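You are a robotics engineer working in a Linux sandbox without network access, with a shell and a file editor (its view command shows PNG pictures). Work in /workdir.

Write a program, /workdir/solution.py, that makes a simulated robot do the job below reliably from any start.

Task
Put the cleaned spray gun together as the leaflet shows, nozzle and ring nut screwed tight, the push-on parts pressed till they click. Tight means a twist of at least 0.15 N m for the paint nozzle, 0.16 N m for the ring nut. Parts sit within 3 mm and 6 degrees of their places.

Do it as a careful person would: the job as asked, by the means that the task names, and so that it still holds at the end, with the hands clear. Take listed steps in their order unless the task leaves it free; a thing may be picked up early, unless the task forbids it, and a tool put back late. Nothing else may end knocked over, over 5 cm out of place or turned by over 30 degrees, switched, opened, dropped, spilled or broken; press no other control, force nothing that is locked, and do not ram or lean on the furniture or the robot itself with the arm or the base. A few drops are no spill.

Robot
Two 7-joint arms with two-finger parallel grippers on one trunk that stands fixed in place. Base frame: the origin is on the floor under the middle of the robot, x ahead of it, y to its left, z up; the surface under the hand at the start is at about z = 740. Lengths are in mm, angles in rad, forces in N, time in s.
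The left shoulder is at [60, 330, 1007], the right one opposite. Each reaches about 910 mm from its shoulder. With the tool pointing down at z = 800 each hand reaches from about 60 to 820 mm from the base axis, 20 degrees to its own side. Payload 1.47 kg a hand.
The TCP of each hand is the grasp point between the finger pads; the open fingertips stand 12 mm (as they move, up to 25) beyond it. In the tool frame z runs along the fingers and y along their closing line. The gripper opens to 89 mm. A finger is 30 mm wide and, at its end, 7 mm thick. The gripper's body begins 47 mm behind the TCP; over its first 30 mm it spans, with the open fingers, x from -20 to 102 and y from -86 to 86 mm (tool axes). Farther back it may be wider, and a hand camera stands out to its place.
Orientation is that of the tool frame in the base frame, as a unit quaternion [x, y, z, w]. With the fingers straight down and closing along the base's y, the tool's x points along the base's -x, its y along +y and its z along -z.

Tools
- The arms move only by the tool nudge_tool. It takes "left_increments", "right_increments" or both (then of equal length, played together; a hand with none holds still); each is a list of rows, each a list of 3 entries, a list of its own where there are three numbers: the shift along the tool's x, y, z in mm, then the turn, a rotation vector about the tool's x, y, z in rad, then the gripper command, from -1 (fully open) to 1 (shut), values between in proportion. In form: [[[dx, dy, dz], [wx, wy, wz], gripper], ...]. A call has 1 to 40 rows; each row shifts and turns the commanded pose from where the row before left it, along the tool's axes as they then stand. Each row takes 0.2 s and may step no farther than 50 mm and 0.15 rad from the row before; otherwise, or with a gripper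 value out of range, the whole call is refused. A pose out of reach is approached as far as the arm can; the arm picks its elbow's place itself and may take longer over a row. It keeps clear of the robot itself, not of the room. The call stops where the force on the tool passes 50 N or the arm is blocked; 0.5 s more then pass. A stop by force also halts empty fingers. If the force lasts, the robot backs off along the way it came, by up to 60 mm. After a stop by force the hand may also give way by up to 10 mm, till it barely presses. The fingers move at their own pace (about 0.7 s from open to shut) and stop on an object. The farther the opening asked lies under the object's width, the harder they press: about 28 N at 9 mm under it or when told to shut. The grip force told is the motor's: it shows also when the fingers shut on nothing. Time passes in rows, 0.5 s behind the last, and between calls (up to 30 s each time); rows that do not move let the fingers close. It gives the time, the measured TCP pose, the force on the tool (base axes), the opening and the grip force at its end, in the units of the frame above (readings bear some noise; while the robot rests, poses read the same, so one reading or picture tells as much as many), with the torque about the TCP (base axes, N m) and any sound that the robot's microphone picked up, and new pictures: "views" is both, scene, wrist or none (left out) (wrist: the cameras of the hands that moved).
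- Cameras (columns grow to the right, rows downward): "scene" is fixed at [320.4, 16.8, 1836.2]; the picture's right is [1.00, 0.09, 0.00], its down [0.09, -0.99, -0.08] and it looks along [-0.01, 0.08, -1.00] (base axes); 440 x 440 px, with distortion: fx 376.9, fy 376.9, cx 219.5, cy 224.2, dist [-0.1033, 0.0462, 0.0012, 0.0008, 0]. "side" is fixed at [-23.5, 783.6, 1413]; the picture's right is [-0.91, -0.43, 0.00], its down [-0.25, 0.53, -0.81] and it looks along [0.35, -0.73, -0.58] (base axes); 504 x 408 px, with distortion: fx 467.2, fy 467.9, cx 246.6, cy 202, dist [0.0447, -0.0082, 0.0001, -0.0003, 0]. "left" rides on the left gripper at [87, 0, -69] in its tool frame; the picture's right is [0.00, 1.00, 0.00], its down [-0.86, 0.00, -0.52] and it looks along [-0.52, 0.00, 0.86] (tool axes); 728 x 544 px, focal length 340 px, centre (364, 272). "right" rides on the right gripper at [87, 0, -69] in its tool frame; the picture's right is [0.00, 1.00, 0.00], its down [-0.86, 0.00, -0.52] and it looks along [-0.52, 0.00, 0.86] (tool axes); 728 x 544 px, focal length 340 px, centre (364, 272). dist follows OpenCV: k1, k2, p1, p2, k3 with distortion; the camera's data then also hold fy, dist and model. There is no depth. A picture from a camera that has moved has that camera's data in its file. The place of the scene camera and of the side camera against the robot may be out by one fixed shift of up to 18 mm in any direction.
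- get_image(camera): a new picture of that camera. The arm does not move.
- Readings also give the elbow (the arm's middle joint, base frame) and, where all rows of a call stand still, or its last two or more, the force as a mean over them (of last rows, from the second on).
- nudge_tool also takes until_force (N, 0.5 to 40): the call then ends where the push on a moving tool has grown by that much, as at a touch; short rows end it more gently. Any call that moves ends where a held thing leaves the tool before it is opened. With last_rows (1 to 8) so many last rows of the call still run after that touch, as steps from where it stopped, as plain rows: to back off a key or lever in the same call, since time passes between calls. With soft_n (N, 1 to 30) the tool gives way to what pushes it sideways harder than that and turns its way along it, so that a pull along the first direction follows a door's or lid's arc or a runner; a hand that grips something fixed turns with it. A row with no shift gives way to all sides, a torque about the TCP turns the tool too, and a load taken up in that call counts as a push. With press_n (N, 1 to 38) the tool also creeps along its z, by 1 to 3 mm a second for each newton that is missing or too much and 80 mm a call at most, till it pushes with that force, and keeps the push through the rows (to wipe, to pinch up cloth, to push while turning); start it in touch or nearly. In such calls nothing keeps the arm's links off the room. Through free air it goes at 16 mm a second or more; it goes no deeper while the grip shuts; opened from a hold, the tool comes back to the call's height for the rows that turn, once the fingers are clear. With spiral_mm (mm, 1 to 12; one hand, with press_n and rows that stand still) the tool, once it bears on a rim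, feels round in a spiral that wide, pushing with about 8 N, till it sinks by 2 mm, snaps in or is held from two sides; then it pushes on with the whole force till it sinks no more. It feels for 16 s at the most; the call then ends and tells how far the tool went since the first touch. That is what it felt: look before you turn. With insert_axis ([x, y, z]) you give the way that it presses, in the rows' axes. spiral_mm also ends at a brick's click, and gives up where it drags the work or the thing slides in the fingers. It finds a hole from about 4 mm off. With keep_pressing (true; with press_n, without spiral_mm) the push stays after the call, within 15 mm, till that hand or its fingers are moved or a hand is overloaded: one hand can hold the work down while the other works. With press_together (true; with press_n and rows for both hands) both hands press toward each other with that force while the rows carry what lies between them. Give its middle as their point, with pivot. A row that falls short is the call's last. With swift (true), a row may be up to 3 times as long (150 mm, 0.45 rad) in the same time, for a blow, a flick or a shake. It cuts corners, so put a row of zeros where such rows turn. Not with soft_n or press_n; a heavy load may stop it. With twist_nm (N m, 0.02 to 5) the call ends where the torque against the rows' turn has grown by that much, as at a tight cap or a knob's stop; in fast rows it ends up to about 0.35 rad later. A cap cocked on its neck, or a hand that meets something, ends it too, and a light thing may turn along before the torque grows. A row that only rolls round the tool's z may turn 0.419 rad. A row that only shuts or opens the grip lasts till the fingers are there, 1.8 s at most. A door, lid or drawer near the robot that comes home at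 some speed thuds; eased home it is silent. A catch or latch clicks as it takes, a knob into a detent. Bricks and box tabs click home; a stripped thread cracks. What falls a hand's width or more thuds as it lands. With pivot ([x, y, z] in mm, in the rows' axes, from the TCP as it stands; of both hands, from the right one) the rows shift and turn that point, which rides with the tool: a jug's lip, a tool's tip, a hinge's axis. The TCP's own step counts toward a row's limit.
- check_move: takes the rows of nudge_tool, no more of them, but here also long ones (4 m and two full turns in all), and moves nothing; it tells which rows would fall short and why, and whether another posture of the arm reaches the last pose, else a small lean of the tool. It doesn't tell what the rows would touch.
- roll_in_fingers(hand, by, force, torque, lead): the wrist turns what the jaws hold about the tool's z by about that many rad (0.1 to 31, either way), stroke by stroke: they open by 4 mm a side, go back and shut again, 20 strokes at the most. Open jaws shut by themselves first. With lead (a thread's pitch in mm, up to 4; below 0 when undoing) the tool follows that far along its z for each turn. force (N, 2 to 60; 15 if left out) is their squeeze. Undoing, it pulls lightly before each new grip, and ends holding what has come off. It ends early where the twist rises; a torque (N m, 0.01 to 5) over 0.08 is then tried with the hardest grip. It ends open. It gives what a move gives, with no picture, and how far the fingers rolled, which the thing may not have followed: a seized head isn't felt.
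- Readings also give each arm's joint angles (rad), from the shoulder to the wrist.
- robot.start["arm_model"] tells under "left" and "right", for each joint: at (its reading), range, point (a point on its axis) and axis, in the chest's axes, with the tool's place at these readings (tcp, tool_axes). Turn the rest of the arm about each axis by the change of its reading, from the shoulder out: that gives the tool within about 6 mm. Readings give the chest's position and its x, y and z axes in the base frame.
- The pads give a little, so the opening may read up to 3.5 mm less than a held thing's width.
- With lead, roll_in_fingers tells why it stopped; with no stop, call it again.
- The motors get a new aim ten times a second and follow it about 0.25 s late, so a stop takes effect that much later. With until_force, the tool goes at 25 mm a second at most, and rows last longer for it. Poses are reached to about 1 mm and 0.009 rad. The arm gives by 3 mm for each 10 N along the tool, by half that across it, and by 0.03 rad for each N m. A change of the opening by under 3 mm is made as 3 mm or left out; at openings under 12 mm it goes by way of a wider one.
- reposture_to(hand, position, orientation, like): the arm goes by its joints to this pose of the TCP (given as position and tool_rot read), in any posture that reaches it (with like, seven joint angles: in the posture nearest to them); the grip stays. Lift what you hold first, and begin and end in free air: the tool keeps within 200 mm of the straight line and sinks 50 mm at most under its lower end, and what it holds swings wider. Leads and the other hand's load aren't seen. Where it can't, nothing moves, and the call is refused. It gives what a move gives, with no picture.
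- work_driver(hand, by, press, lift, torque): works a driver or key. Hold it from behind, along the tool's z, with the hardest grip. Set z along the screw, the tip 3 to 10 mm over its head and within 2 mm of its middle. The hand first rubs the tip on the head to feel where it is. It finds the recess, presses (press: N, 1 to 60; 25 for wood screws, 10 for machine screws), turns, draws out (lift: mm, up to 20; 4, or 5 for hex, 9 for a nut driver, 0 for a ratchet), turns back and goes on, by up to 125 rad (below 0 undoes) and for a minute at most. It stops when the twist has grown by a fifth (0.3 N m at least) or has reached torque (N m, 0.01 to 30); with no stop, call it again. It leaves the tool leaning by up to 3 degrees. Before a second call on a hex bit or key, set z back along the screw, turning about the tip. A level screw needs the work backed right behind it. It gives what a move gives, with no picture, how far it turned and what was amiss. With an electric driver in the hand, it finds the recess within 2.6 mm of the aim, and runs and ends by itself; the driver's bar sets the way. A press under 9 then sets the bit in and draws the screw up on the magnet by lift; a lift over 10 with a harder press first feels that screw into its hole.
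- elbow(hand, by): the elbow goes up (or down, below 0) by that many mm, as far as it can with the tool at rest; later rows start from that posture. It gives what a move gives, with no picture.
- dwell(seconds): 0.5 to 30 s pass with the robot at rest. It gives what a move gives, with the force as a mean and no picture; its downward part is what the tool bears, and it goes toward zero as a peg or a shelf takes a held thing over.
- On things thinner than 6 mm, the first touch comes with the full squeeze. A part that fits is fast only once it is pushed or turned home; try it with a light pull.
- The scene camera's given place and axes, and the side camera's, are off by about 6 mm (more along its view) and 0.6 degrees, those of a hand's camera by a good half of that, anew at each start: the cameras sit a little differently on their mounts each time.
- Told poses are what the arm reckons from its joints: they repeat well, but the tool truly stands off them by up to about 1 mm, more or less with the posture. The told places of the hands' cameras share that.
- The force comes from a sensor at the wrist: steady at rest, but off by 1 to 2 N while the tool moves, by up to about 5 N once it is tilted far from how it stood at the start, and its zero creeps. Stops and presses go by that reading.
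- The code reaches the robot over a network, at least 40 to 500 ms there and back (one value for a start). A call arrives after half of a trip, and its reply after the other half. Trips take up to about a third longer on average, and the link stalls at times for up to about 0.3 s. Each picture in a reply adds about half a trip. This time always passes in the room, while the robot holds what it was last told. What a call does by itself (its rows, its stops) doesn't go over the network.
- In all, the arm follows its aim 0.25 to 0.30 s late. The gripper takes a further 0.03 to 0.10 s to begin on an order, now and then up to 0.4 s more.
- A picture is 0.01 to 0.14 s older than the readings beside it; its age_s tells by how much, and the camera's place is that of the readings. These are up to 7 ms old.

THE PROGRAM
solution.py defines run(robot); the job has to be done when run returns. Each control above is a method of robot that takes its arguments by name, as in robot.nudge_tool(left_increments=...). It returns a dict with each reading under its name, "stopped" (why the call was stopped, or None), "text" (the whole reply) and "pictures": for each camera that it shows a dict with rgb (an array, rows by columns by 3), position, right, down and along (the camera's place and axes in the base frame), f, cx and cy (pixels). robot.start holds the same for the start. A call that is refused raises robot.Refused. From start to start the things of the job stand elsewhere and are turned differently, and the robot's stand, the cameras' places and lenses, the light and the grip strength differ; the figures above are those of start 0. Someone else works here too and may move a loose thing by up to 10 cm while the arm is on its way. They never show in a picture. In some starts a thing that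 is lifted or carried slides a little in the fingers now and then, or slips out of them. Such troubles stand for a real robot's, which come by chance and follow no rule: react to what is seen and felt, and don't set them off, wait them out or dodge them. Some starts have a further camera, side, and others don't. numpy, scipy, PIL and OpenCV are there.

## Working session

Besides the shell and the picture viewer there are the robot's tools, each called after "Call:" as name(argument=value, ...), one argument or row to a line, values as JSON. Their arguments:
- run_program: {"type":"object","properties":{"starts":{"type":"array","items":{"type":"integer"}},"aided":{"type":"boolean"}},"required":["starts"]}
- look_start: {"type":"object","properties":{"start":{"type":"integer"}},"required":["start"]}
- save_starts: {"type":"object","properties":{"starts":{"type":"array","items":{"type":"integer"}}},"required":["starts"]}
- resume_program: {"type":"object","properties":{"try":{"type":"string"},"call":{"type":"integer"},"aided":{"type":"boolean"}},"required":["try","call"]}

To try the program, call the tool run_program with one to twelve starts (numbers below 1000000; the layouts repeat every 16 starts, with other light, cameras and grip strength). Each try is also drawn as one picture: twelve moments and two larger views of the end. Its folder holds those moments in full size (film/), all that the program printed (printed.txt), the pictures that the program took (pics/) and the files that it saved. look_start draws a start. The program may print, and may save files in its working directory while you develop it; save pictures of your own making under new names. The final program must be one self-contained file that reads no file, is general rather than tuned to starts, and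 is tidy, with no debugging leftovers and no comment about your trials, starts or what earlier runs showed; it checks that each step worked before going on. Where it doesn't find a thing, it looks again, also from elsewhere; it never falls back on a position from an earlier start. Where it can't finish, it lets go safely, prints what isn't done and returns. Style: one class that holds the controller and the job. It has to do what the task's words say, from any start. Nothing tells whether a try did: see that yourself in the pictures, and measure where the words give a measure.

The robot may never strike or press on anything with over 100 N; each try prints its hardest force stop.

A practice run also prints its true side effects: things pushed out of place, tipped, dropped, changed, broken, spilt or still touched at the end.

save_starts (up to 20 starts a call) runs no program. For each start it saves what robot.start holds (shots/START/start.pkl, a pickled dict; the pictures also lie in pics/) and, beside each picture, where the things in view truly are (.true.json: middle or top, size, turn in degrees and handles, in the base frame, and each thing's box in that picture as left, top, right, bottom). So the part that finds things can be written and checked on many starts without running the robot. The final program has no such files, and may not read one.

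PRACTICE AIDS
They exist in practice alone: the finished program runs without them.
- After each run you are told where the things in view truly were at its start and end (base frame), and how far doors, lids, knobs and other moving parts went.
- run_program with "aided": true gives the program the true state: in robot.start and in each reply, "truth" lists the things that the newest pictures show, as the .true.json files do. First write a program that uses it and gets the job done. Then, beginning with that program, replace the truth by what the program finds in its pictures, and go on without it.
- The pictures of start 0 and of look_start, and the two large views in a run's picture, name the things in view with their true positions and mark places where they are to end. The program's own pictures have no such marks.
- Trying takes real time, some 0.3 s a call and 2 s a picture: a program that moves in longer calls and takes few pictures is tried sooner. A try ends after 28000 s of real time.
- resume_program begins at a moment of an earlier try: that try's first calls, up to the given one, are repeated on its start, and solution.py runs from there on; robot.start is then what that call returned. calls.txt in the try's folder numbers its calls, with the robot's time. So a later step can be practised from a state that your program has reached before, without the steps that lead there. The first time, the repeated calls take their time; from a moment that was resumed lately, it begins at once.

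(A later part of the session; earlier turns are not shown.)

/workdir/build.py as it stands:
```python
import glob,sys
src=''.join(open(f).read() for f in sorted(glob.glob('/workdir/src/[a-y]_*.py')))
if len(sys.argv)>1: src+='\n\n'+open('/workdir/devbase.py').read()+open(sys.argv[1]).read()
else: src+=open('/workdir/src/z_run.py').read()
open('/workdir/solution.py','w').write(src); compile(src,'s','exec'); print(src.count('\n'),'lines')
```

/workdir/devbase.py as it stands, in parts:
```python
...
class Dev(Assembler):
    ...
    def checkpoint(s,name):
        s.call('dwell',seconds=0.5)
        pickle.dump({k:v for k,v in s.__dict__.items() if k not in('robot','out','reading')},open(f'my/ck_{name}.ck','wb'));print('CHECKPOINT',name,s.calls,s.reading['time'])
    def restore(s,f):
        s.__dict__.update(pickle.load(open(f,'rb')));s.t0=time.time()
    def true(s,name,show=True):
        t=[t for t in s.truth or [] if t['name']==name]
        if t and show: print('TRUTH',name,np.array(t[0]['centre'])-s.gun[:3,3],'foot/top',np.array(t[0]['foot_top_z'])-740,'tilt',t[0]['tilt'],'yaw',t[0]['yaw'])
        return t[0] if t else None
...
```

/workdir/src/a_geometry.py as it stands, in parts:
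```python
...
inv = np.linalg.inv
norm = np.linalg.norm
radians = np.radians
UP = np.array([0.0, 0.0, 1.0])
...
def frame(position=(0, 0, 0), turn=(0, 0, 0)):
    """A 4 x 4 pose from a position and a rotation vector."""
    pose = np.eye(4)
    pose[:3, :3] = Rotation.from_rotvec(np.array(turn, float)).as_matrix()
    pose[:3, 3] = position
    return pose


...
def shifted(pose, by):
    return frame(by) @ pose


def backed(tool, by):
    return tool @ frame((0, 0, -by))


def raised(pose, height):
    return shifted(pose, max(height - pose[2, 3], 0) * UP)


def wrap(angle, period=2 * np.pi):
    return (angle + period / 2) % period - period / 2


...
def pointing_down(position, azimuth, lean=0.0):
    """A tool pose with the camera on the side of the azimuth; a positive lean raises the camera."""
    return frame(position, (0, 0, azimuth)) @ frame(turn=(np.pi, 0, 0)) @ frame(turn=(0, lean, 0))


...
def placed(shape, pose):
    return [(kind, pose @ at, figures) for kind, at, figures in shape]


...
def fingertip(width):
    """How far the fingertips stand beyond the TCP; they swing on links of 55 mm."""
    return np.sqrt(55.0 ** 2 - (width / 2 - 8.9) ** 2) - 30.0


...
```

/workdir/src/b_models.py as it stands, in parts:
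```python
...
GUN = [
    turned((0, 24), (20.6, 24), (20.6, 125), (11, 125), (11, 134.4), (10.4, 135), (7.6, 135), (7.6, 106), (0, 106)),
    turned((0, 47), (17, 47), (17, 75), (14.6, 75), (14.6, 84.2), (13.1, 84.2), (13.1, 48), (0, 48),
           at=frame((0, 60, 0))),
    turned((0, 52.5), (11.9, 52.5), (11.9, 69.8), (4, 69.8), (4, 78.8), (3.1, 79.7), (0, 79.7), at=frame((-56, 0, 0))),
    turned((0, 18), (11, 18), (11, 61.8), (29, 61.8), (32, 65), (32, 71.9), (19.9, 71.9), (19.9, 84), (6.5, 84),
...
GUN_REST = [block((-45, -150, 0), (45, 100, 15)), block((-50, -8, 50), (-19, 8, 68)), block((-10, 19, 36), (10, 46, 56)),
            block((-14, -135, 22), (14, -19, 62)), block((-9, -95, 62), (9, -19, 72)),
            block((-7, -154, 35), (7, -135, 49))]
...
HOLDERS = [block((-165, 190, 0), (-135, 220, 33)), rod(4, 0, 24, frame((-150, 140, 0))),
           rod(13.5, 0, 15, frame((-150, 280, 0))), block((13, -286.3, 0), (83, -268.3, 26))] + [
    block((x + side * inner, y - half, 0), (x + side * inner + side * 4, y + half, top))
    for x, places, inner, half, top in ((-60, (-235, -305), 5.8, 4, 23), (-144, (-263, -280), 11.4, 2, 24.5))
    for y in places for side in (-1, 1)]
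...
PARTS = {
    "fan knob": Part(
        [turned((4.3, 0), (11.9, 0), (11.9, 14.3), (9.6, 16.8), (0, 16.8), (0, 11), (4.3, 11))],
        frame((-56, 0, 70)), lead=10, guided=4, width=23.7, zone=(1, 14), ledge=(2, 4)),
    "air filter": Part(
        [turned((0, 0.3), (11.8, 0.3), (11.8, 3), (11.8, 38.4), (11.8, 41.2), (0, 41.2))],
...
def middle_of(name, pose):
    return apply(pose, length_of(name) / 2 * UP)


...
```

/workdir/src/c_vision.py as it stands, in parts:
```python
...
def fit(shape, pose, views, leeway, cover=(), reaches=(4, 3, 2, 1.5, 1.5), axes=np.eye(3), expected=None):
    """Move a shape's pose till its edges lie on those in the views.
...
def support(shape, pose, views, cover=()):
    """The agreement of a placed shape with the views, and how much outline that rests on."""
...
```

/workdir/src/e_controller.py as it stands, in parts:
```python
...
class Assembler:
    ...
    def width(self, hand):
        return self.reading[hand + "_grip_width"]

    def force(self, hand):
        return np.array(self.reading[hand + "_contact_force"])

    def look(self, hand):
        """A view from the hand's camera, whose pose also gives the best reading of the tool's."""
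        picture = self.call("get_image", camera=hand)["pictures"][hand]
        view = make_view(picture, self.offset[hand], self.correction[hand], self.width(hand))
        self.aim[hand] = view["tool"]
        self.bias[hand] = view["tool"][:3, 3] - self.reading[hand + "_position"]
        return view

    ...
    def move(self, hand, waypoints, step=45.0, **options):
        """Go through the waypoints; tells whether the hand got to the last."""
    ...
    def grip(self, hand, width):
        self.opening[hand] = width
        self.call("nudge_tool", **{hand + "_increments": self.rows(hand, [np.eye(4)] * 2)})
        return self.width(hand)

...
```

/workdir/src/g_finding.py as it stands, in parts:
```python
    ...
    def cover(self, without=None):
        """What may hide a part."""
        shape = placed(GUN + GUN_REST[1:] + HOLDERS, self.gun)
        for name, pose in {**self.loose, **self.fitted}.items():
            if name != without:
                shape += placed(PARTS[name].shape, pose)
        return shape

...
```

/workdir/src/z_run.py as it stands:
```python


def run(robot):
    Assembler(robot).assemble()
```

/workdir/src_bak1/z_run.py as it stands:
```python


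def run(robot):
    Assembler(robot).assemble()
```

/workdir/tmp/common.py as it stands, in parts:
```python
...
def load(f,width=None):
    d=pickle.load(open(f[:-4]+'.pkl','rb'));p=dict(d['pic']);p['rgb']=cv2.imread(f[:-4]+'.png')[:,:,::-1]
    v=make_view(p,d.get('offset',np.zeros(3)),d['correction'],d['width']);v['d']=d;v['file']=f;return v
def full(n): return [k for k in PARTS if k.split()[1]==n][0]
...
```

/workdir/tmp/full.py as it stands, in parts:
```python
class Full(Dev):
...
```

View /workdir/tmp/o.png

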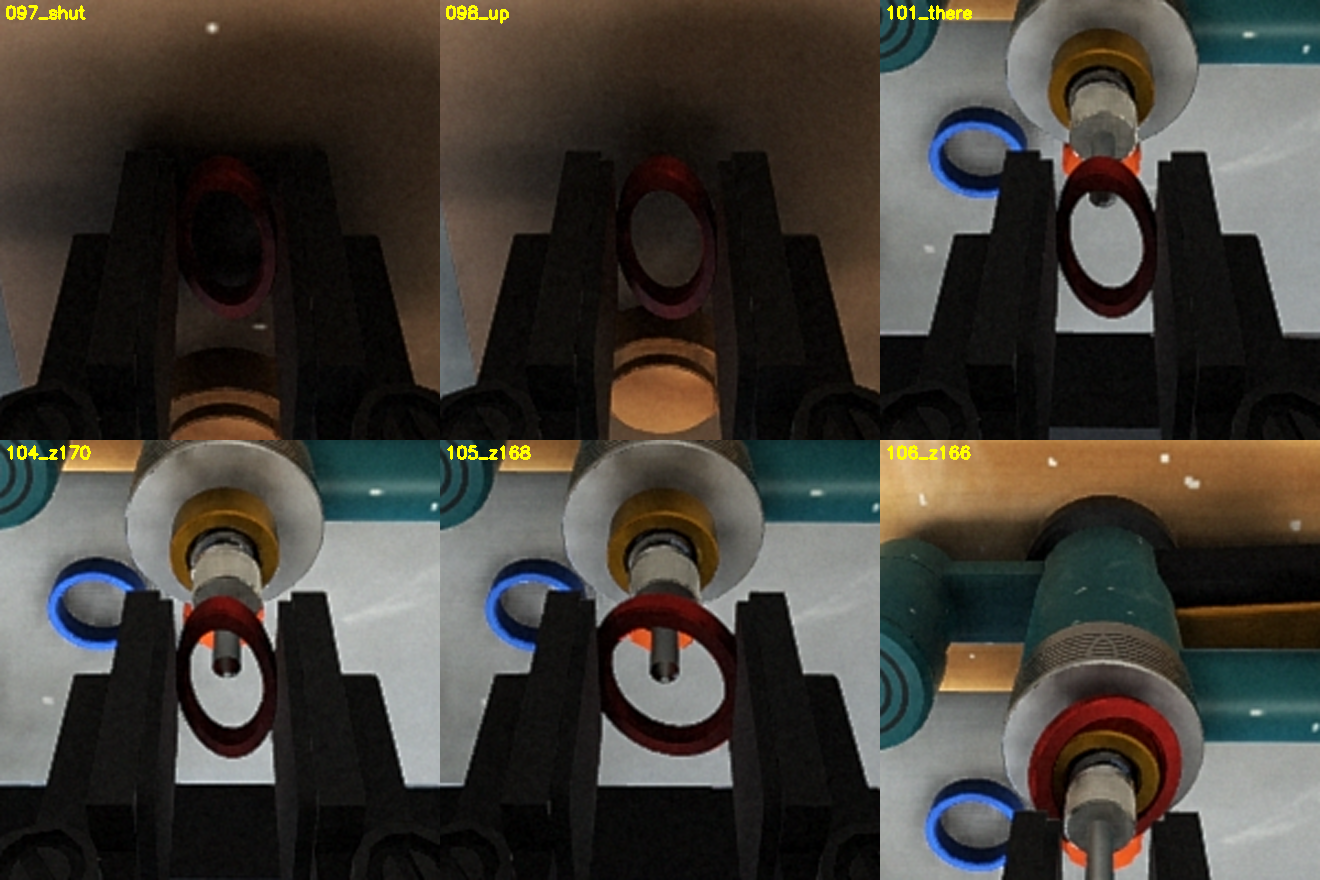

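```bash
cd /workdir; cat > tmp/exp.py <<'E'
exec(open('/workdir/tmp/full.py').read())
def next_index():
    import fcntl
    with open('/workdir/tmp/counter','r+') as f:
        fcntl.flock(f,fcntl.LOCK_EX);i=int(f.read() or 0);f.seek(0);f.write(str(i+1));f.truncate()
    return i
def run(robot):
    j=Full(robot)
    try:
        j.restore(CK);j.reading=dict(robot.start);j.verbose=False
        def T(tag,n='nozzle seal',h=None):
            h=h or j.hand
            j.look(h,'_'+tag.strip());t=j.true(n,False)
            if t: print('   ',tag,'w',j.width(h),j.reading[h+'_grasp_force'],j.force(h),np.array(t['centre'])-j.tool(h)[:3,3]-(1.65,0.1,-0.9),'tilt',t['tilt'],t['yaw'],np.array(t['foot_top_z'])-740)
            else: print('   ',tag,'not in view')
            return t
        experiment(j,T,next_index())
    except Exception: traceback.print_exc(file=sys.stdout)
E
cat > tmp/g9.py <<'E'
exec(open('/workdir/tmp/exp.py').read())
CK='/workdir/runs/028_start3/my/ck_sealpre.ck'
def experiment(j,T,i):
    depth,asked,step=[(5,0,45),(7,14,45),(3,14,45),(0,14,1.5)][i];print('EXP',depth,asked,step)
    h='left'
    tool=shifted(j.aim[h],(1-depth)*UP);j.move(h,[tool],2);T('down')
    j.grip(h,asked);T('shut');j.move(h,[shifted(tool,(45 if step>5 else 12)*UP)],step);t=T('up')
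    if t['foot_top_z'][0]<762: return
    off=np.array(t['centre'])-j.tool(h)[:3,3]-(1.65,0.1,-0.9)
    goal=pointing_down(j.gun[:3,3]+(0,0,176)-off,0)
    j.move(h,[raised(j.aim[h],960),raised(goal,960),goal],30);T('there');j.checkpoint('over')
    for z in (171,169,167,165,160,150,140,136,133,130):
        j.move(h,[shifted(goal,(z-176)*UP)],1,until_force=3);t=T('z%d'%z)
        if j.width(h)<10 or t['centre'][2]<740+z-8 or j.force(h)[2]>5: break
E
echo 0 > tmp/counter; python3 build.py tmp/g9.py
```

```text
1693 lines
```

Call:
resume_program(
  try="028_start3",
  call=342,
  aided=true,
)

```text
start 3: the program ran to its end; ended at 490 s after 6 calls; force stops 1, the hardest at 50 N; side effects: hg seal is still touched; picture: runs/034_start3/film.png
truly, at the start (base frame, mm): valve spring middle [473.0, 211.0, 764.0], turned 81.0 degrees; valve stem middle [476.0, 99.0, 772.0], turned 140.0 degrees; nozzle seal middle [325.0, 240.0, 757.0], turned -90.0 degrees; air baffle middle [362.0, 13.0, 746.0], turned -118.0 degrees; air cap middle [646.0, 278.0, 761.0], turned 146.0 degrees; air filter middle [561.0, 201.0, 767.0], turned 96.0 degrees; paint nozzle middle [514.0, 323.0, 754.0], turned 43.0 degrees; ring nut middle [420.0, 153.0, 760.0], turned -85.0 degrees; filter cover middle [331.0, 357.0, 750.0], turned 12.0 degrees; fan knob middle [534.0, -13.0, 748.0], turned 62.0 degrees; cup gasket middle [523.0, -317.0, 775.0], turned -180.0 degrees; suction tube middle [414.0, -310.0, 763.0], turned 0.0 degrees; tube strainer middle [331.0, -314.0, 764.0], turned 180.0 degrees; flow cup middle [510.0, 460.0, 781.0], turned -90.0 degrees; paint sieve middle [410.0, 460.0, 762.0], turned -90.0 degrees; bubble level middle [330.0, 460.0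, 759.0], turned -90.0 degrees
truly, at the end (base frame, mm): valve stem middle [475.0, -40.0, 882.0], turned 155.0 degrees; nozzle seal middle [325.0, 240.0, 758.0], turned -97.0 degrees; air baffle middle [362.0, 13.0, 746.0], turned -118.0 degrees; air cap middle [646.0, 278.0, 761.0], turned 146.0 degrees; paint nozzle middle [514.0, 323.0, 754.0], turned 43.0 degrees; ring nut middle [420.0, 153.0, 760.0], turned -85.0 degrees; filter cover middle [475.0, 20.0, 827.0], turned -48.0 degrees; fan knob middle [419.0, -40.0, 819.0], turned -162.0 degrees; cup gasket middle [523.0, -317.0, 775.0], turned -180.0 degrees; suction tube middle [414.0, -310.0, 763.0], turned 0.0 degrees; tube strainer middle [331.0, -314.0, 764.0], turned 180.0 degrees; paint sieve middle [410.0, 460.0, 762.0], turned -90.0 degrees; flow cup middle [510.0, 460.0, 781.0], turned -90.0 degrees; stopwatch middle [330.0, 605.0, 749.0], turned -102.0 degrees
```

```bash
cd /workdir; ./lg 034 200
```

```text
EXP 5 0 45
    down w 38.5 0.0 [-0.7 -0.3 -0.2] [ -0.4    0.08 -17.72] tilt 0 -90.0 [15. 19.]
    shut w 31.5 28.4 [-0.7 -0.3 -0.1] [ -0.41   0.08 -16.81] tilt 2 -90.0 [16. 21.]
   >> nudge_tool stopped in row 1 (left hand): the force on the tool passed its limit at 50 N (the readings are from after the stop)
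move left False [323.28 240.05 820.56] [  0.18  -0.53 -44.04] [-0.9 -0.3 -0.3]  stopped in row 1 (left hand): the force on the tool passed its limit at 50 N (the readings are from after the stop)[0.34
    up w 30.0 28.6 [-0.9 -0.3 -0.3] [  0.06   0.11 -17.38] tilt 5 -97.0 [15. 22.]
```

Call:
resume_program(
  try="028_start3",
  call=342,
  aided=true,
)

```text
start 3: the program ran to its end; ended at 490 s after 6 calls; force stops 1, the hardest at 50 N; side effects: hg seal is still touched; picture: runs/035_start3/film.png
truly, at the start (base frame, mm): valve spring middle [473.0, 211.0, 764.0], turned 81.0 degrees; valve stem middle [476.0, 99.0, 772.0], turned 140.0 degrees; nozzle seal middle [325.0, 240.0, 757.0], turned -90.0 degrees; air baffle middle [362.0, 13.0, 746.0], turned -118.0 degrees; air cap middle [646.0, 278.0, 761.0], turned 146.0 degrees; air filter middle [561.0, 201.0, 767.0], turned 96.0 degrees; paint nozzle middle [514.0, 323.0, 754.0], turned 43.0 degrees; ring nut middle [420.0, 153.0, 760.0], turned -85.0 degrees; filter cover middle [331.0, 357.0, 750.0], turned 12.0 degrees; fan knob middle [534.0, -13.0, 748.0], turned 62.0 degrees; cup gasket middle [523.0, -317.0, 775.0], turned -180.0 degrees; suction tube middle [414.0, -310.0, 763.0], turned 0.0 degrees; tube strainer middle [331.0, -314.0, 764.0], turned 180.0 degrees; flow cup middle [510.0, 460.0, 781.0], turned -90.0 degrees; paint sieve middle [410.0, 460.0, 762.0], turned -90.0 degrees; bubble level middle [330.0, 460.0, 759.0], turned -90.0 degrees
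truly, at the end (base frame, mm): valve stem middle [475.0, -40.0, 882.0], turned 155.0 degrees; nozzle seal middle [325.0, 240.0, 758.0], turned -97.0 degrees; air baffle middle [362.0, 13.0, 746.0], turned -118.0 degrees; air cap middle [646.0, 278.0, 761.0], turned 146.0 degrees; paint nozzle middle [514.0, 323.0, 754.0], turned 43.0 degrees; ring nut middle [420.0, 153.0, 760.0], turned -85.0 degrees; filter cover middle [475.0, 20.0, 827.0], turned -48.0 degrees; fan knob middle [419.0, -40.0, 819.0], turned -162.0 degrees; cup gasket middle [523.0, -317.0, 775.0], turned -180.0 degrees; suction tube middle [414.0, -310.0, 763.0], turned 0.0 degrees; tube strainer middle [331.0, -314.0, 764.0], turned 180.0 degrees; paint sieve middle [410.0, 460.0, 762.0], turned -90.0 degrees; flow cup middle [510.0, 460.0, 781.0], turned -90.0 degrees; stopwatch middle [330.0, 605.0, 749.0], turned -102.0 degrees
```

Call:
resume_program(
  try="028_start3",
  call=342,
  aided=true,
)

```text
start 3: the program ran to its end; ended at 502 s after 15 calls; force stops 0; side effects: none; picture: runs/036_start3/film.png
truly, at the start (base frame, mm): valve spring middle [473.0, 211.0, 764.0], turned 81.0 degrees; valve stem middle [476.0, 99.0, 772.0], turned 140.0 degrees; nozzle seal middle [325.0, 240.0, 757.0], turned -90.0 degrees; air baffle middle [362.0, 13.0, 746.0], turned -118.0 degrees; air cap middle [646.0, 278.0, 761.0], turned 146.0 degrees; air filter middle [561.0, 201.0, 767.0], turned 96.0 degrees; paint nozzle middle [514.0, 323.0, 754.0], turned 43.0 degrees; ring nut middle [420.0, 153.0, 760.0], turned -85.0 degrees; filter cover middle [331.0, 357.0, 750.0], turned 12.0 degrees; fan knob middle [534.0, -13.0, 748.0], turned 62.0 degrees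; cup gasket middle [523.0, -317.0, 775.0], turned -180.0 degrees; suction tube middle [414.0, -310.0, 763.0], turned 0.0 degrees; tube strainer middle [331.0, -314.0, 764.0], turned 180.0 degrees; flow cup middle [510.0, 460.0, 781.0], turned -90.0 degrees; paint sieve middle [410.0, 460.0, 762.0], turned -90.0 degrees; bubble level middle [330.0, 460.0, 759.0], turned -90.0 degrees
truly, at the end (base frame, mm): valve spring middle [474.0, -40.0, 863.0], turned 48.0 degrees; valve stem middle [475.0, -40.0, 882.0], turned 156.0 degrees; nozzle seal middle [474.0, -41.0, 873.0], turned -110.0 degrees; air baffle middle [362.0, 13.0, 746.0], turned -118.0 degrees; air cap middle [646.0, 278.0, 761.0], turned 146.0 degrees; ring nut middle [420.0, 153.0, 760.0], turned -85.0 degrees; filter cover middle [475.0, 20.0, 827.0], turned -48.0 degrees; fan knob middle [419.0, -40.0, 819.0], turned -162.0 degrees; cup gasket middle [523.0, -317.0, 775.0], turned -180.0 degrees; suction tube middle [414.0, -310.0, 763.0], turned 0.0 degrees; tube strainer middle [331.0, -314.0, 764.0], turned 180.0 degrees; leaflet middle [747.0, -39.0, 873.0], turned -84.0 degrees
```

Call:
resume_program(
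  try="028_start3",
  call=342,
  aided=true,
)

```text
start 3: the program ran to its end; ended at 490 s after 6 calls; force stops 1, the hardest at 50 N; side effects: hg seal is still touched; picture: runs/037_start3/film.png
truly, at the start (base frame, mm): valve spring middle [473.0, 211.0, 764.0], turned 81.0 degrees; valve stem middle [476.0, 99.0, 772.0], turned 140.0 degrees; nozzle seal middle [325.0, 240.0, 757.0], turned -90.0 degrees; air baffle middle [362.0, 13.0, 746.0], turned -118.0 degrees; air cap middle [646.0, 278.0, 761.0], turned 146.0 degrees; air filter middle [561.0, 201.0, 767.0], turned 96.0 degrees; paint nozzle middle [514.0, 323.0, 754.0], turned 43.0 degrees; ring nut middle [420.0, 153.0, 760.0], turned -85.0 degrees; filter cover middle [331.0, 357.0, 750.0], turned 12.0 degrees; fan knob middle [534.0, -13.0, 748.0], turned 62.0 degrees; cup gasket middle [523.0, -317.0, 775.0], turned -180.0 degrees; suction tube middle [414.0, -310.0, 763.0], turned 0.0 degrees; tube strainer middle [331.0, -314.0, 764.0], turned 180.0 degrees; flow cup middle [510.0, 460.0, 781.0], turned -90.0 degrees; paint sieve middle [410.0, 460.0, 762.0], turned -90.0 degrees; bubble level middle [330.0, 460.0, 759.0], turned -90.0 degrees
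truly, at the end (base frame, mm): valve stem middle [475.0, -40.0, 882.0], turned 155.0 degrees; nozzle seal middle [326.0, 248.0, 756.0], turned -82.0 degrees; air baffle middle [362.0, 13.0, 746.0], turned -118.0 degrees; air cap middle [646.0, 278.0, 761.0], turned 146.0 degrees; paint nozzle middle [514.0, 323.0, 754.0], turned 43.0 degrees; ring nut middle [420.0, 153.0, 760.0], turned -85.0 degrees; filter cover middle [475.0, 20.0, 827.0], turned -48.0 degrees; fan knob middle [419.0, -40.0, 819.0], turned -162.0 degrees; cup gasket middle [523.0, -317.0, 775.0], turned -180.0 degrees; suction tube middle [414.0, -310.0, 763.0], turned 0.0 degrees; tube strainer middle [331.0, -314.0, 764.0], turned 180.0 degrees; paint sieve middle [410.0, 460.0, 762.0], turned -90.0 degrees; flow cup middle [510.0, 460.0, 781.0], turned -90.0 degrees; stopwatch middle [330.0, 605.0, 749.0], turned -102.0 degrees
```

```bash
cd /workdir; for i in 035 036 037; do ./lg $i 200; done
```

```text
EXP 7 14 45
    down w 38.5 0.0 [-0.6 -0.3 -0.3] [ -0.5    0.08 -16.02] tilt 0 -90.0 [15. 19.]
    shut w 31.5 28.4 [-0.7  0.  -0.2] [ -0.52   0.08 -15.1 ] tilt 2 -90.0 [16. 21.]
   >> nudge_tool stopped in row 1 (left hand): the force on the tool passed its limit at 50 N (the readings are from after the stop)
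move left False [323.28 240.05 818.56] [  0.19  -0.43 -43.55] [-0.9  0.  -0.1]  stopped in row 1 (left hand): the force on the tool passed its limit at 50 N (the readings are from after the stop)[0.34
    up w 30.0 28.6 [-0.9  0.  -0.1] [  0.05   0.11 -15.86] tilt 5 -97.0 [15. 22.]
EXP 3 14 45
    down w 38.5 0.0 [-0.7 -0.1 -0.1] [ -0.39   0.08 -19.83] tilt 0 -90.0 [15. 19.]
    shut w 31.5 28.4 [-0.8 -0.1 -0.1] [ -0.4    0.08 -18.82] tilt 4 -90.0 [15. 21.]
    up w 16.0 6.2 [-0.8 -0.3 -0.2] [  0.09   0.76 -21.57] tilt 4 -95.0 [57. 63.]
    there w 16.0 7.0 [-0.8 -0.3 -0.4] [  0.29   0.48 -21.94] tilt 4 -95.0 [172. 178.]
CHECKPOINT over 351 496.8
    z171 w 16.0 6.4 [-0.8 -0.2 -0.1] [  0.51   0.23 -21.41] tilt 4 -95.0 [168. 174.]
    z169 w 16.0 6.6 [-0.9 -0.2 -0.1] [  0.53   0.44 -21.54] tilt 4 -95.0 [165. 172.]
   >> nudge_tool stopped in row 3 (left hand): the held thing left the tool
move left False [473.28 -40.88 929.44] [ 0.04 -0.26  0.7 ] [-0.7 -0.4  0. ] {'until_force': 3} stopped in row 3 (left hand): the held thing left the tool[0.525, 0.325, 0.232, 1.742, -0.087, 1.082, 0.7
    z167 w 13.2 0.0 [-0.7 -0.4  0. ] [ -1.08   0.06 -55.97] tilt 25 -110.0 [124. 142.]
EXP 0 14 1.5
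    down w 38.5 0.1 [-0.7  0.  -0.1] [ -0.18   0.09 -22.35] tilt 0 -90.0 [15. 19.]
    shut w 31.2 28.2 [-0.9 -0.4  0. ] [ -0.18   0.09 -21.35] tilt 4 -90.0 [15. 21.]
   >> nudge_tool stopped in row 3 (left hand): the force on the tool passed its limit at 50 N (the readings are from after the stop)
move left False [323.28 240.05 792.56] [ 0.25  0.77 -9.11] [-1.6 -0.4  1.2]  stopped in row 3 (left hand): the force on the tool passed its limit at 50 N (the readings are from after the stop)[0.332, 
    up w 14.5 0.8 [-1.6 -0.4  1.2] [  0.53   7.27 -26.54] tilt 33 -82.0 [ 4. 28.]
```

```bash
cd /workdir; for i in 028 029 030 032; do echo == $i; ./lg $i 130 | grep -v -e '^move' -e '^look' | tail -32; done
```

```text
== 028
CHECKPOINT sealpre 342 486.1
w 31 off [ 0.08  0.19 -0.65]
    shut w 31.5 0.6 [-1.1 -0.2  0.2] [-148.37  280.12   17.12] 3 [32.0, 30.0, 4.0] [755.0, 760.0]
    up   w 31.5 0.8 [-1.  -0.1 -0.1] [-148.37  280.12   30.12] 3 [32.0, 30.0, 4.0] [768.0, 774.0]
    open w 37.5 0.1 [-0.9 -0.2  0.1] [-148.37  281.12   16.12] 0 [32.0, 30.0, 4.0] [755.0, 759.0]
w 30.3 off [-0.63  0.48  0.02]
    shut w 31.5 3.4 [-0.4 -0.6  0.1] [-148.37  281.12   17.12] 4 [32.0, 30.0, 4.0] [755.0, 761.0]
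   >> nudge_tool stopped in row 5 (left hand): the held thing left the tool
    up   w 30.5 0.5 [-0.9 -0.1 -0.3] [-148.37  281.12   16.12] 0 [32.0, 30.0, 4.0] [755.0, 759.0]
    open w 38.5 0.1 [-1.  -0.1 -0.2] [-148.37  281.12   16.12] 0 [32.0, 30.0, 4.0] [755.0, 759.0]
w 29.6 off [-0.06 -0.28 -0.32]
    shut w 31.5 5.0 [-1.1 -0.3  0. ] [-148.37  280.12   17.12] 4 [32.0, 30.0, 4.0] [755.0, 761.0]
   >> nudge_tool stopped in row 5 (left hand): the held thing left the tool
    up   w 29.5 0.1 [-0.9 -0.1  0. ] [-148.37  281.12   16.12] 0 [32.0, 30.0, 4.0] [755.0, 759.0]
    open w 38.5 0.0 [-0.7 -0.2 -0.2] [-148.37  281.12   16.12] 0 [32.0, 30.0, 4.0] [755.0, 759.0]
w 29 off [0.23 0.61 0.2 ]
    shut w 31.5 5.0 [-0.2 -1.2 -0.1] [-148.37  281.12   17.12] 2 [32.0, 30.0, 4.0] [755.0, 761.0]
   >> nudge_tool stopped in row 5 (left hand): the held thing left the tool
    up   w 29.5 0.5 [-0.8 -0.3 -0.1] [-149.37  285.12   16.12] 19 [32.0, 30.0, 4.0] [750.0, 765.0]
    open w 38.5 0.2 [-0.7 -0.1  0.2] [-149.37  285.12   16.12] 20 [32.0, 30.0, 4.0] [750.0, 765.0]
    fix w 38.5 0.0 [-0.8 -0.8 -0.1] [-149.37  285.12   16.12] 20 [32.0, 30.0, 4.0] [750.0, 765.0]
== 029
    shut w 31.5 0.2 [-0.7 -0.2 -0.1] [  1.25   0.41 -21.72] 1 -90.0 [755.0, 760.0]
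    up w 31.5 0.4 [-1.  -0.4  0. ] [  0.74   0.04 -22.69] 1 -90.0 [761.0, 766.0]
    w28 w 27.5 0.0 [-0.9 -0.3  0. ] [  1.64   0.04 -28.79] 0 -90.0 [755.0, 759.0]
        later 27.5 0.0
== 030
TARGET 0
    up w 31.5 0.3 [-1.  -0.4 -0.4] [  1.54  -0.12 -21.91] 1 -90.0 [761.0, 765.0]
    w0 w 0.0 22.3 [-1.1 -0.2 -0.6] [  1.36   0.82 -28.33] 0 -89.0 [755.0, 759.0]
    down w 38.0 0.0 [-0.9 -0.4 -0.3] [  1.93  -0.39 -22.63] 0 -89.0 [755.0, 759.0]
TARGET 13
    up w 30.8 0.1 [-1.  -0.3 -0.2] [  1.36   0.59 -28.49] 0 -89.0 [755.0, 759.0]
    w13 w 12.8 0.0 [-1.1 -0.2  0. ] [  1.39   0.6  -28.42] 0 -89.0 [755.0, 759.0]
    down w 38.0 0.1 [-0.8 -0.1 -0.2] [  1.88   1.68 -22.51] 0 -89.0 [755.0, 759.0]
TARGET 18
    up w 31.2 0.9 [-1.1 -0.2  0.1] [  1.73   0.54 -19.96] 13 -87.0 [760.0, 771.0]
    w18 w 18.5 0.0 [-1.1 -0.1  0.1] [  2.75   6.53 -28.88] 34 -87.0 [745.0, 768.0]
    w22 w 22.5 0.0 [-1.1 -0.4  0.1] [  2.64   6.53 -28.97] 34 -87.0 [745.0, 768.0]
    w25 w 25.2 0.1 [-0.8 -0.3 -0.1] [  2.64   6.53 -28.97] 34 -87.0 [745.0, 768.0]
    w28 w 28.5 0.0 [-0.8 -0.2  0.2] [  2.64   6.53 -28.97] 34 -87.0 [745.0, 768.0]
    w31 w 31.2 0.0 [-1.  -0.1  0.1] [  2.64   6.53 -28.97] 34 -87.0 [745.0, 768.0]
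    down w 38.5 0.0 [-0.7 -0.1  0.1] [  2.78   6.61 -23.31] 34 -87.0 [745.0, 768.0]
== 032
    shut w 31.5 0.1 [  1.28  -0.04 -16.26] 0 -90.0 [755.0, 759.0]
    up w 31.5 0.1 [  1.47  -0.03 -18.55] 0 -90.0 [765.0, 769.0]
CHECKPOINT deep 348 492.9
    shaken5 w 30.5 0.0 [  9.67 -25.56 -32.55] 18 -91.0 [745.0, 761.0]
    shaken15 w 31.2 0.1 [ 10.54 -26.14 -31.86] 19 -92.0 [745.0, 761.0]
    shaken30 w 31.2 0.1 [  9.03 -24.85 -32.2 ] 19 -93.0 [745.0, 761.0]
    shaken45 w 30.8 0.1 [  8.32 -25.   -32.08] 19 -93.0 [745.0, 761.0]
    w28 w 28.0 0.0 [  8.2  -24.85 -32.16] 19 -93.0 [745.0, 761.0]
```

```bash
cd /workdir; tail -3 runs/036_start3/calls.txt; cat > tmp/g10.py <<'E'
exec(open('/workdir/tmp/exp.py').read())
CK='/workdir/runs/036_start3/my/ck_over.ck'
def on_barrel(j,views):
    n='nozzle seal';P=PARTS[n];seat=j.gun@P.seat;cover=j.cover(n)
    guesses=[seat@frame((0,0,h)) for h in (0,4,8)]+[seat@frame((0,0,8),(0,0,yaw))@frame((1.5,0,0),(0,0.42,0))@frame((0,0,-2)) for yaw in radians(np.arange(0,360,30))]
    fits=[fit(P.shape,g,views,(1.5,1.5,2,0.1,0.1,0.01),cover) for g in guesses]
    sc=[support(P.shape,p,views,cover)[0] for p in fits]
    for p,s in zip(fits,sc): print('      ',round(s,2),middle_of(n,inv(j.gun)@p),p[:3,2])
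    return fits[int(np.argmax(sc))]
def experiment(j,T,i):
    h='left';n='nozzle seal';j.opening[h]=14;j.look(h);j.grip(h,42);j.loose.pop(n,None)
    j.move(h,[pointing_down(j.gun[:3,3]+(0,0,185),0)],10);v=j.look(h);T('see')
    p=on_barrel(j,[v]);a=p[:3,2];az=wrap(np.arctan2(a[1],a[0]),np.pi);print('axis',a,np.degrees(az))
    tool=pointing_down(j.gun[:3,3]+(0,0,126.5+fingertip(31)),az)
    j.move(h,[backed(tool,30),tool],5);T('down');j.checkpoint('regrip')
    j.grip(h,28.5);T('shut')
    for z in (2,4,6,8): j.move(h,[shifted(tool,z*UP)],1);T('up%d'%z)
    for z in (6,4,2,0,-1): j.move(h,[shifted(tool,z*UP)],1,until_force=6);T('dn%d'%z)
    j.grip(h,40);T('open')
E
python3 build.py tmp/g10.py
```

```text
355 500.1 s get_image
356 501.7 s nudge_tool
357 501.9 s get_image
1698 lines
```

Call:
resume_program(
  try="036_start3",
  call=357,
  aided=true,
)

```text
start 3: the program ran to its end; ended at 528 s after 30 calls; force stops 0; side effects: none; picture: runs/038_start3/film.png
truly, at the start (base frame, mm): valve spring middle [473.0, 211.0, 764.0], turned 81.0 degrees; valve stem middle [476.0, 99.0, 772.0], turned 140.0 degrees; nozzle seal middle [325.0, 240.0, 757.0], turned -90.0 degrees; air baffle middle [362.0, 13.0, 746.0], turned -118.0 degrees; air cap middle [646.0, 278.0, 761.0], turned 146.0 degrees; air filter middle [561.0, 201.0, 767.0], turned 96.0 degrees; paint nozzle middle [514.0, 323.0, 754.0], turned 43.0 degrees; ring nut middle [420.0, 153.0, 760.0], turned -85.0 degrees; filter cover middle [331.0, 357.0, 750.0], turned 12.0 degrees; fan knob middle [534.0, -13.0, 748.0], turned 62.0 degrees; cup gasket middle [523.0, -317.0, 775.0], turned -180.0 degrees; suction tube middle [414.0, -310.0, 763.0], turned 0.0 degrees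; tube strainer middle [331.0, -314.0, 764.0], turned 180.0 degrees; flow cup middle [510.0, 460.0, 781.0], turned -90.0 degrees; paint sieve middle [410.0, 460.0, 762.0], turned -90.0 degrees; bubble level middle [330.0, 460.0, 759.0], turned -90.0 degrees
truly, at the end (base frame, mm): valve spring middle [474.0, -40.0, 863.0], turned 48.0 degrees; valve stem middle [475.0, -40.0, 882.0], turned 156.0 degrees; nozzle seal middle [475.0, -40.0, 871.0], turned -117.0 degrees; air baffle middle [362.0, 13.0, 746.0], turned -118.0 degrees; air cap middle [646.0, 278.0, 761.0], turned 146.0 degrees; ring nut middle [420.0, 153.0, 760.0], turned -85.0 degrees; filter cover middle [475.0, 20.0, 827.0], turned -48.0 degrees; fan knob middle [419.0, -40.0, 819.0], turned -162.0 degrees; cup gasket middle [523.0, -317.0, 775.0], turned -180.0 degrees; suction tube middle [414.0, -310.0, 763.0], turned 0.0 degrees; tube strainer middle [331.0, -314.0, 764.0], turned 180.0 degrees; leaflet middle [747.0, -39.0, 873.0], turned -84.0 degrees
```

```bash
cd /workdir; ./lg 038 170
```

```text
    see w 42.5 0.1 [-0.8 -0.3  0. ] [ -1.09  -0.33 -51.87] tilt 23 -109.0 [123. 142.]
       0.29 [  0.38   0.12 127.49] [ 0.01 -0.03  1.  ]
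       0.28 [  0.78   0.63 131.73] [ 0.1  -0.08  0.99]
       0.33 [ -0.24  -0.52 134.19] [-0.09 -0.03  1.  ]
       0.27 [  0.9    0.33 131.55] [ 0.36 -0.01  0.93]
       0.28 [  1.27   0.52 132.36] [0.34 0.2  0.92]
       0.25 [  0.98   0.94 133.  ] [0.23 0.29 0.93]
       0.21 [ -0.79   2.03 133.68] [0.03 0.42 0.91]
       0.17 [ -0.18   1.44 133.19] [-0.21  0.35  0.91]
       0.17 [ -1.32   0.68 132.39] [-0.39  0.15  0.91]
       0.26 [ -2.14  -0.6  132.5 ] [-0.42  0.01  0.91]
       0.37 [ -1.37  -0.44 131.98] [-0.29 -0.28  0.92]
       0.48 [ -0.91  -0.52 131.81] [-0.21 -0.31  0.93]
       0.33 [ -0.06  -0.72 132.82] [-0.   -0.38  0.93]
       0.32 [  1.5   -0.42 132.84] [ 0.25 -0.35  0.9 ]
       0.31 [  0.64  -0.32 131.97] [ 0.32 -0.28  0.9 ]
axis [-0.21 -0.31  0.93] 56.11280972762431
    down w 42.5 0.1 [-1.  -0.3  0.1] [ -0.62  -0.05 -18.1 ] tilt 23 -109.0 [123. 142.]
CHECKPOINT regrip 359 511.3
    shut w 31.2 6.8 [-1.3 -0.8 -0.2] [ -0.4    0.18 -18.25] tilt 22 -111.0 [124. 142.]
    up2 w 31.2 6.9 [-2.1 -1.3 -1.4] [  0.13  -0.45 -17.81] tilt 22 -111.0 [126. 143.]
    up4 w 31.2 7.2 [-2.8 -2.9 -1.7] [  0.09  -0.41 -18.44] tilt 22 -111.0 [128. 145.]
    up6 w 31.2 6.7 [-3.  -3.5 -2. ] [  0.57   0.04 -18.15] tilt 22 -111.0 [130. 148.]
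    up8 w 31.2 7.0 [-3.4 -2.7 -1.8] [  0.04  -0.75 -18.5 ] tilt 22 -113.0 [131. 149.]
    dn6 w 31.2 6.5 [-3.2 -2.3 -0.6] [ -0.1   -0.76 -18.69] tilt 22 -113.0 [132. 149.]
    dn4 w 31.2 6.0 [-1.4 -2.5  0.9] [  0.13  -1.1  -18.73] tilt 8 -116.0 [133. 142.]
    dn2 w 31.2 6.0 [-1.   0.2  0.2] [ -1.08  -0.36 -18.14] tilt 7 -116.0 [130. 138.]
    dn0 w 31.2 5.9 [-0.3  1.9  1.2] [ -0.22  -0.37 -18.77] tilt 8 -116.0 [129. 138.]
    dn-1 w 30.8 6.0 [-0.4  2.6  2. ] [ -0.17  -0.43 -17.58] tilt 12 -117.0 [127. 138.]
    open w 40.5 0.1 [-0.7 -0.4  0.1] [  0.91   0.77 -18.37] tilt 15 -117.0 [125. 138.]
```

```bash
cd /workdir; cat tmp/common.py; echo ------; cat tmp/t20.py; echo -----; cat tmp/g2.py; ls runs/023_start3/my | grep png | tr '\n' ' ' | cut -c1-3000
```

```text
import sys,pickle,time,glob,os
_src=''.join(open(f).read() for f in sorted(glob.glob('/workdir/src/[a-c]_*.py')))
exec(compile(_src,'src','exec'))
np.set_printoptions(suppress=True,precision=2,linewidth=170)
MOUNT0=frame((86.75,0,-69.45))@frame(turn=(0,-0.5435,0))@frame(turn=(0,0,np.pi/2))
def overlay(view,shape,cover=(),size=330,pad=1.25,rot=False,label='',colour=(0,255,0),gain=1.0,centre=None,span=None):
    pts,px,n,w=outline(view,shape,cover,2.0)
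    allp=project(view,surface(shape,8))[0]
    c=(allp.min(0)+allp.max(0))/2 if centre is None else centre;r=np.ptp(allp,axis=0).max()/2*pad if span is None else span
    s=size/(2*r)*(-1 if rot else 1)
    M=np.array([[s,0,size/2-s*c[0]],[0,s,size/2-s*c[1]]])
    im=cv2.warpAffine((255*(np.clip(view['rgb']/255,0,1))**(1/gain)).astype(np.uint8)[:,:,::-1],M,(size,size),flags=cv2.INTER_CUBIC)
    for p in px@M[:,:2].T+M[:,2]: cv2.circle(im,(int(round(p[0]*16)),int(round(p[1]*16))),12,colour,-1,cv2.LINE_AA,4)
    cv2.putText(im,label,(4,14),0,0.45,(0,255,255),1)
    return im
def tile(ims,cols,out):
    ims=list(ims)
    while len(ims)%cols: ims.append(np.zeros_like(ims[0]))
    cv2.imwrite(out,np.vstack([np.hstack(ims[i:i+cols]) for i in range(0,len(ims),cols)]))
def load(f,width=None):
    d=pickle.load(open(f[:-4]+'.pkl','rb'));p=dict(d['pic']);p['rgb']=cv2.imread(f[:-4]+'.png')[:,:,::-1]
    v=make_view(p,d.get('offset',np.zeros(3)),d['correction'],d['width']);v['d']=d;v['file']=f;return v
def full(n): return [k for k in PARTS if k.split()[1]==n][0]
def truth_pose(t):
    n=t['name'];h=t['size'][2];c=np.array(t['centre'],float);yaw=radians(t['yaw'])
    P=frame(c,(0,0,yaw))@frame(turn=(radians(t['tilt']),0,0)) if t['tilt']>45 else frame(c,(0,0,yaw))
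    if n in('tube strainer','cup gasket'): P=P@frame(turn=(np.pi,0,0))
    return P@frame((0,0,-h/2))
def survey(d):
    vs=[load(f) for f in sorted(glob.glob(d+'/my/*survey.png'))];T={}
    for v in vs: T.update({t['name']:t for t in v['d']['truth']})
    return vs,T,vs[0]['d']['gun']
STARTS=sorted(glob.glob('/workdir/runs/02[12]_start*'))
------
import pickle,numpy as np
np.set_printoptions(suppress=True,precision=2,linewidth=200)
R=pickle.load(open('tmp/R0.pkl','rb'))+pickle.load(open('tmp/R1.pkl','rb'))
for n in dict.fromkeys(r[1] for r in R):
    rs=[r for r in R if r[1]==n];good=[r for r in rs if np.linalg.norm(r[5])<6 and abs(r[6])<12];bad=[r for r in rs if not(np.linalg.norm(r[5])<6 and abs(r[6])<12)]
    g=np.array([r[3:5] for r in good]);b=sorted(bad,key=lambda r:-r[3])[:3]
    print('%-14s'%n,len({r[0] for r in good}),'good min',g.min(0),'med',np.median(g,0),'err',np.abs([r[5] for r in good]).max(0),'tilt %.1f'%np.abs([r[6] for r in good]).max(),'| bad',' '.join('%s#%d %.2f/%.2f d%.0f t%.0f;'%(r[0],r[2],r[3],r[4],np.linalg.norm(r[5]),r[6]) for r in b))
-----
exec(open('/workdir/tmp/full.py').read())
def run(robot):
    j=Full(robot)
    try:
        j.restore('/workdir/runs/023_start3/my/ck_gasket.ck');j.reading=dict(robot.start)
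        n='cup gasket';h='right';j.now='gasket';P=PARTS[n];j.hand=h;j.parked={'left'};j.look(h);del j.loose[n]
        j.fitted[n]=j.gun@P.seat;j.clicked=False
        old=j.shift
        def sh(h,by):
            r=old(h,by);print('   push',j.tool(h)[:3,3]-j.gun[:3,3],j.force(h));return r
        j.shift=sh
        j.press(h,n,46,32);j.look(h);j.true(n)
    except Exception: traceback.print_exc(file=sys.stdout)
001_set_up_.png 002_calibrate_.png 003_calibrate_.png 004_calibrate_.png 005_calibrate_.png 006_calibrate_.png 007_calibrate_.png 008_calibrate_.png 009_calibrate_.png 010_calibrate_.png 011_calibrate_.png 012_calibrate_.png 013_calibrate_.png 014_calibrate_.png 015_calibrate_.png 016_calibrate_.png 017_calibrate_.png 018_calibrate_.png 019_calibrate_.png 020_overlook_.png 021_overlook_.png 022_overlook_.png 023_overlook_.png 024_overlook_.png 025_overlook_.png 026_overlook_.png 027_overlook_.png 028_overlook_.png 029_overlook_.png 030_overlook_knob.png 031_pick_knob.png 032_pick_knob.png 033_close_on_knob.png 034_pick_knob.png 035_bring_knob.png 036_bring_knob.png 037_insert_knob.png 038_insert_knob.png 039_put_on_knob.png 040_press_knob.png 041_make_fast_knob.png 042_overlook_filter.png 043_regroup_filter.png 044_overlook_filter.png 045_overlook_filter.png 046_overlook_filter.png 047_overlook_filter.png 048_pick_filter.png 049_pick_filter.png 050_close_on_filter.png 051_pick_filter.png 052_bring_filter.png 053_bring_filter.png 054_insert_filter.png 055_put_on_filter.png 056_overlook_cover.png 057_pick_cover.png 058_pick_cover.png 059_close_on_cover.png 060_pick_cover.png 061_bring_cover.png 062_bring_cover.png 063_insert_cover.png 064_put_on_cover.png 065_press_cover.png 066_make_fast_cover.png 067_overlook_spring.png 068_pick_spring.png 069_pick_spring.png 070_close_on_spring.png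 071_pick_spring.png 072_bring_spring.png 073_bring_spring.png 074_insert_spring.png 075_insert_spring.png 076_put_on_spring.png 077_overlook_stem.png 078_pick_stem.png 079_pick_stem.png 080_close_on_stem.png 081_pick_stem.png 082_bring_stem.png 083_bring_stem.png 084_insert_stem.png 085_put_on_stem.png 086_regroup_stem.png 087_find_stem.png 088_overlook_seal.png 089_pick_seal.png 090_pick_seal.png 091_close_on_seal.png 092_pick_seal.png 093_bring_seal.png 094_regroup_seal.png 095_find_seal.png 096_overlook_seal.png 097_overlook_seal.png 098_overlook_seal.png 099_overlook_seal.png 100_pick_seal.png 101_pick_seal.png 102_close_on_seal.png 103_pick_seal.png 104_bring_seal.png 105_regroup_seal.png 106_find_seal.png 107_overlook_seal.png 108_overlook_seal.png 109_overlook_seal.png 110_overlook_seal.png 111_overlook_seal.png 112_overlook_seal.png 113_overlook_seal.png 114_overlook_seal.png 115_overlook_seal.png 116_overlook_seal.png 117_overlook_seal.png 118_overlook_seal.png 119_overlook_seal.png 120_overlook_seal.png 121_pick_seal.png 122_pick_seal.png 123_close_on_seal.png 124_pick_seal.png 125_bring_seal.png 126_bring_seal.png 127_bring_seal.png 128_bring_seal.png 129_bring_seal.png 130_insert_seal.png 131_regroup_seal.png 132_bring_seal.png 133_bring_seal.png 134_bring_seal.png 135_bring_seal.png 136_bring_seal.png 137_insert_seal.png 138_regroup_seal.png 139_bring_seal.png 140_bring_seal.png 141_bring_seal.png 142_bring_seal.png 143_bring_seal.png 144_insert_seal.png 145_put_on_seal.png 146_regroup_seal.png 147_find_seal.png 148_overlook_nozzle.png 149_pick_nozzle.png
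```

```bash
cd /workdir; cat > tmp/t30.py <<'E'
exec(open('/workdir/tmp/common.py').read())
def refloor(v,a,b,c):
    p=cv2.imread(v['file'])[:,:,::-1].astype(np.float32);soft=cv2.GaussianBlur(p,(0,0),1.0)
    gx,gy=cv2.Sobel(soft,-1,1,0)/8,cv2.Sobel(soft,-1,0,1)/8;power=(gx*gx+gy*gy).sum(2)
    floor=a+b*np.sqrt(np.percentile(power,25))+c*norm(cv2.GaussianBlur(p,(0,0),2),axis=2)
    w=dict(v);w['lines']=(np.dstack([(gx*gx-gy*gy).sum(2),2*(gx*gy).sum(2)])/(np.sqrt(power)+floor)[...,None]**2).astype(np.float32);return w
sets=[None,(0,2,0.02),(0,1.5,0.02),(0,2,0.012),(0,1.5,0.03)]
R=[]
rng=np.random.default_rng(0)
for f in sorted(glob.glob('runs/023_start3/my/*.png')):
    k=f.split('/')[-1][4:-4]
    if not k.startswith(('close_on','pick','bring','insert','put_on','make_fast')) or k.endswith(('seal','gasket','stem')): continue
    v=load(f);d=v['d'];n=full(k.split('_')[-1])
    cover=placed(GUN+GUN_REST[1:]+HOLDERS,d['gun'])+sum([placed(PARTS[m].shape,p) for m,p in {**d['loose'],**d['fitted']}.items() if m!=n],[])
    if d['held']: pose=v['tool']@d['held'][1];kind='held'
    elif n in d['loose']: pose=d['loose'][n];kind='loose'
    else: pose=d['gun']@PARTS[n].seat;kind='seat'
    pose=fit(PARTS[n].shape,pose,[v],(1,1,2,.03,.03,.03),cover)
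    wrong=[fit(PARTS[n].shape,shifted(pose,v['pose'][:3,:3]@(6*np.cos(a),6*np.sin(a),0)),[v],(1,1,2,.03,.03,.03),cover) for a in (0.5,2.5,4.5)]
    row=[]
    for s in sets:
        w=v if s is None else refloor(v,*s)
        row.append([support(PARTS[n].shape,pose,[w],cover)[0],max(support(PARTS[n].shape,p,[w],cover)[0] for p in wrong)])
    R.append((kind,k,np.array(row)))
for kind in('held','loose','seat'):
    A=np.array([r[2] for r in R if r[0]==kind]);print(kind,len(A))
    for i,s in enumerate(sets): print('  ',s,'true',np.percentile(A[:,i,0],[0,10,50,100]),'wrong',np.percentile(A[:,i,1],[50,90,100]),'min margin %.2f'%(A[:,i,0]-A[:,i,1]).min())
print([(r[1],r[2][1].round(2).tolist()) for r in sorted(R,key=lambda r:r[2][1,0])[:10]])
E
python3 tmp/t30.py
```

```text
held 51
   None true [0.13 0.34 0.43 0.67] wrong [0.1  0.18 0.25] min margin -0.00
   (0, 2, 0.02) true [0.14 0.38 0.46 0.7 ] wrong [0.12 0.2  0.3 ] min margin -0.00
   (0, 1.5, 0.02) true [0.15 0.4  0.48 0.71] wrong [0.13 0.21 0.32] min margin -0.00
   (0, 2, 0.012) true [0.15 0.4  0.49 0.73] wrong [0.13 0.22 0.31] min margin -0.00
   (0, 1.5, 0.03) true [0.14 0.37 0.45 0.67] wrong [0.12 0.2  0.31] min margin -0.00
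loose 24
   None true [0.26 0.32 0.4  0.7 ] wrong [0.11 0.19 0.32] min margin 0.17
   (0, 2, 0.02) true [0.33 0.34 0.43 0.7 ] wrong [0.12 0.22 0.36] min margin 0.18
   (0, 1.5, 0.02) true [0.35 0.37 0.46 0.71] wrong [0.13 0.24 0.38] min margin 0.19
   (0, 2, 0.012) true [0.35 0.37 0.46 0.75] wrong [0.14 0.24 0.41] min margin 0.20
   (0, 1.5, 0.03) true [0.32 0.34 0.43 0.65] wrong [0.12 0.21 0.32] min margin 0.17
seat 12
   None true [0.34 0.45 0.52 0.68] wrong [0.16 0.19 0.32] min margin 0.26
   (0, 2, 0.02) true [0.4  0.44 0.52 0.67] wrong [0.17 0.21 0.35] min margin 0.24
   (0, 1.5, 0.02) true [0.43 0.46 0.54 0.69] wrong [0.18 0.22 0.37] min margin 0.25
   (0, 2, 0.012) true [0.43 0.49 0.56 0.72] wrong [0.19 0.23 0.4 ] min margin 0.27
   (0, 1.5, 0.03) true [0.4  0.41 0.5  0.64] wrong [0.16 0.2  0.32] min margin 0.22
[('insert_nozzle', [0.14, 0.15]), ('insert_spring', [0.31, 0.3]), ('pick_spring', [0.32, 0.09]), ('close_on_nut', [0.33, 0.12]), ('close_on_cap', [0.33, 0.07]), ('pick_spring', [0.34, 0.16]), ('insert_filter', [0.35, 0.1]), ('pick_cap', [0.35, 0.14]), ('close_on_filter', [0.35, 0.12]), ('insert_nut', [0.36, 0.17])]
```

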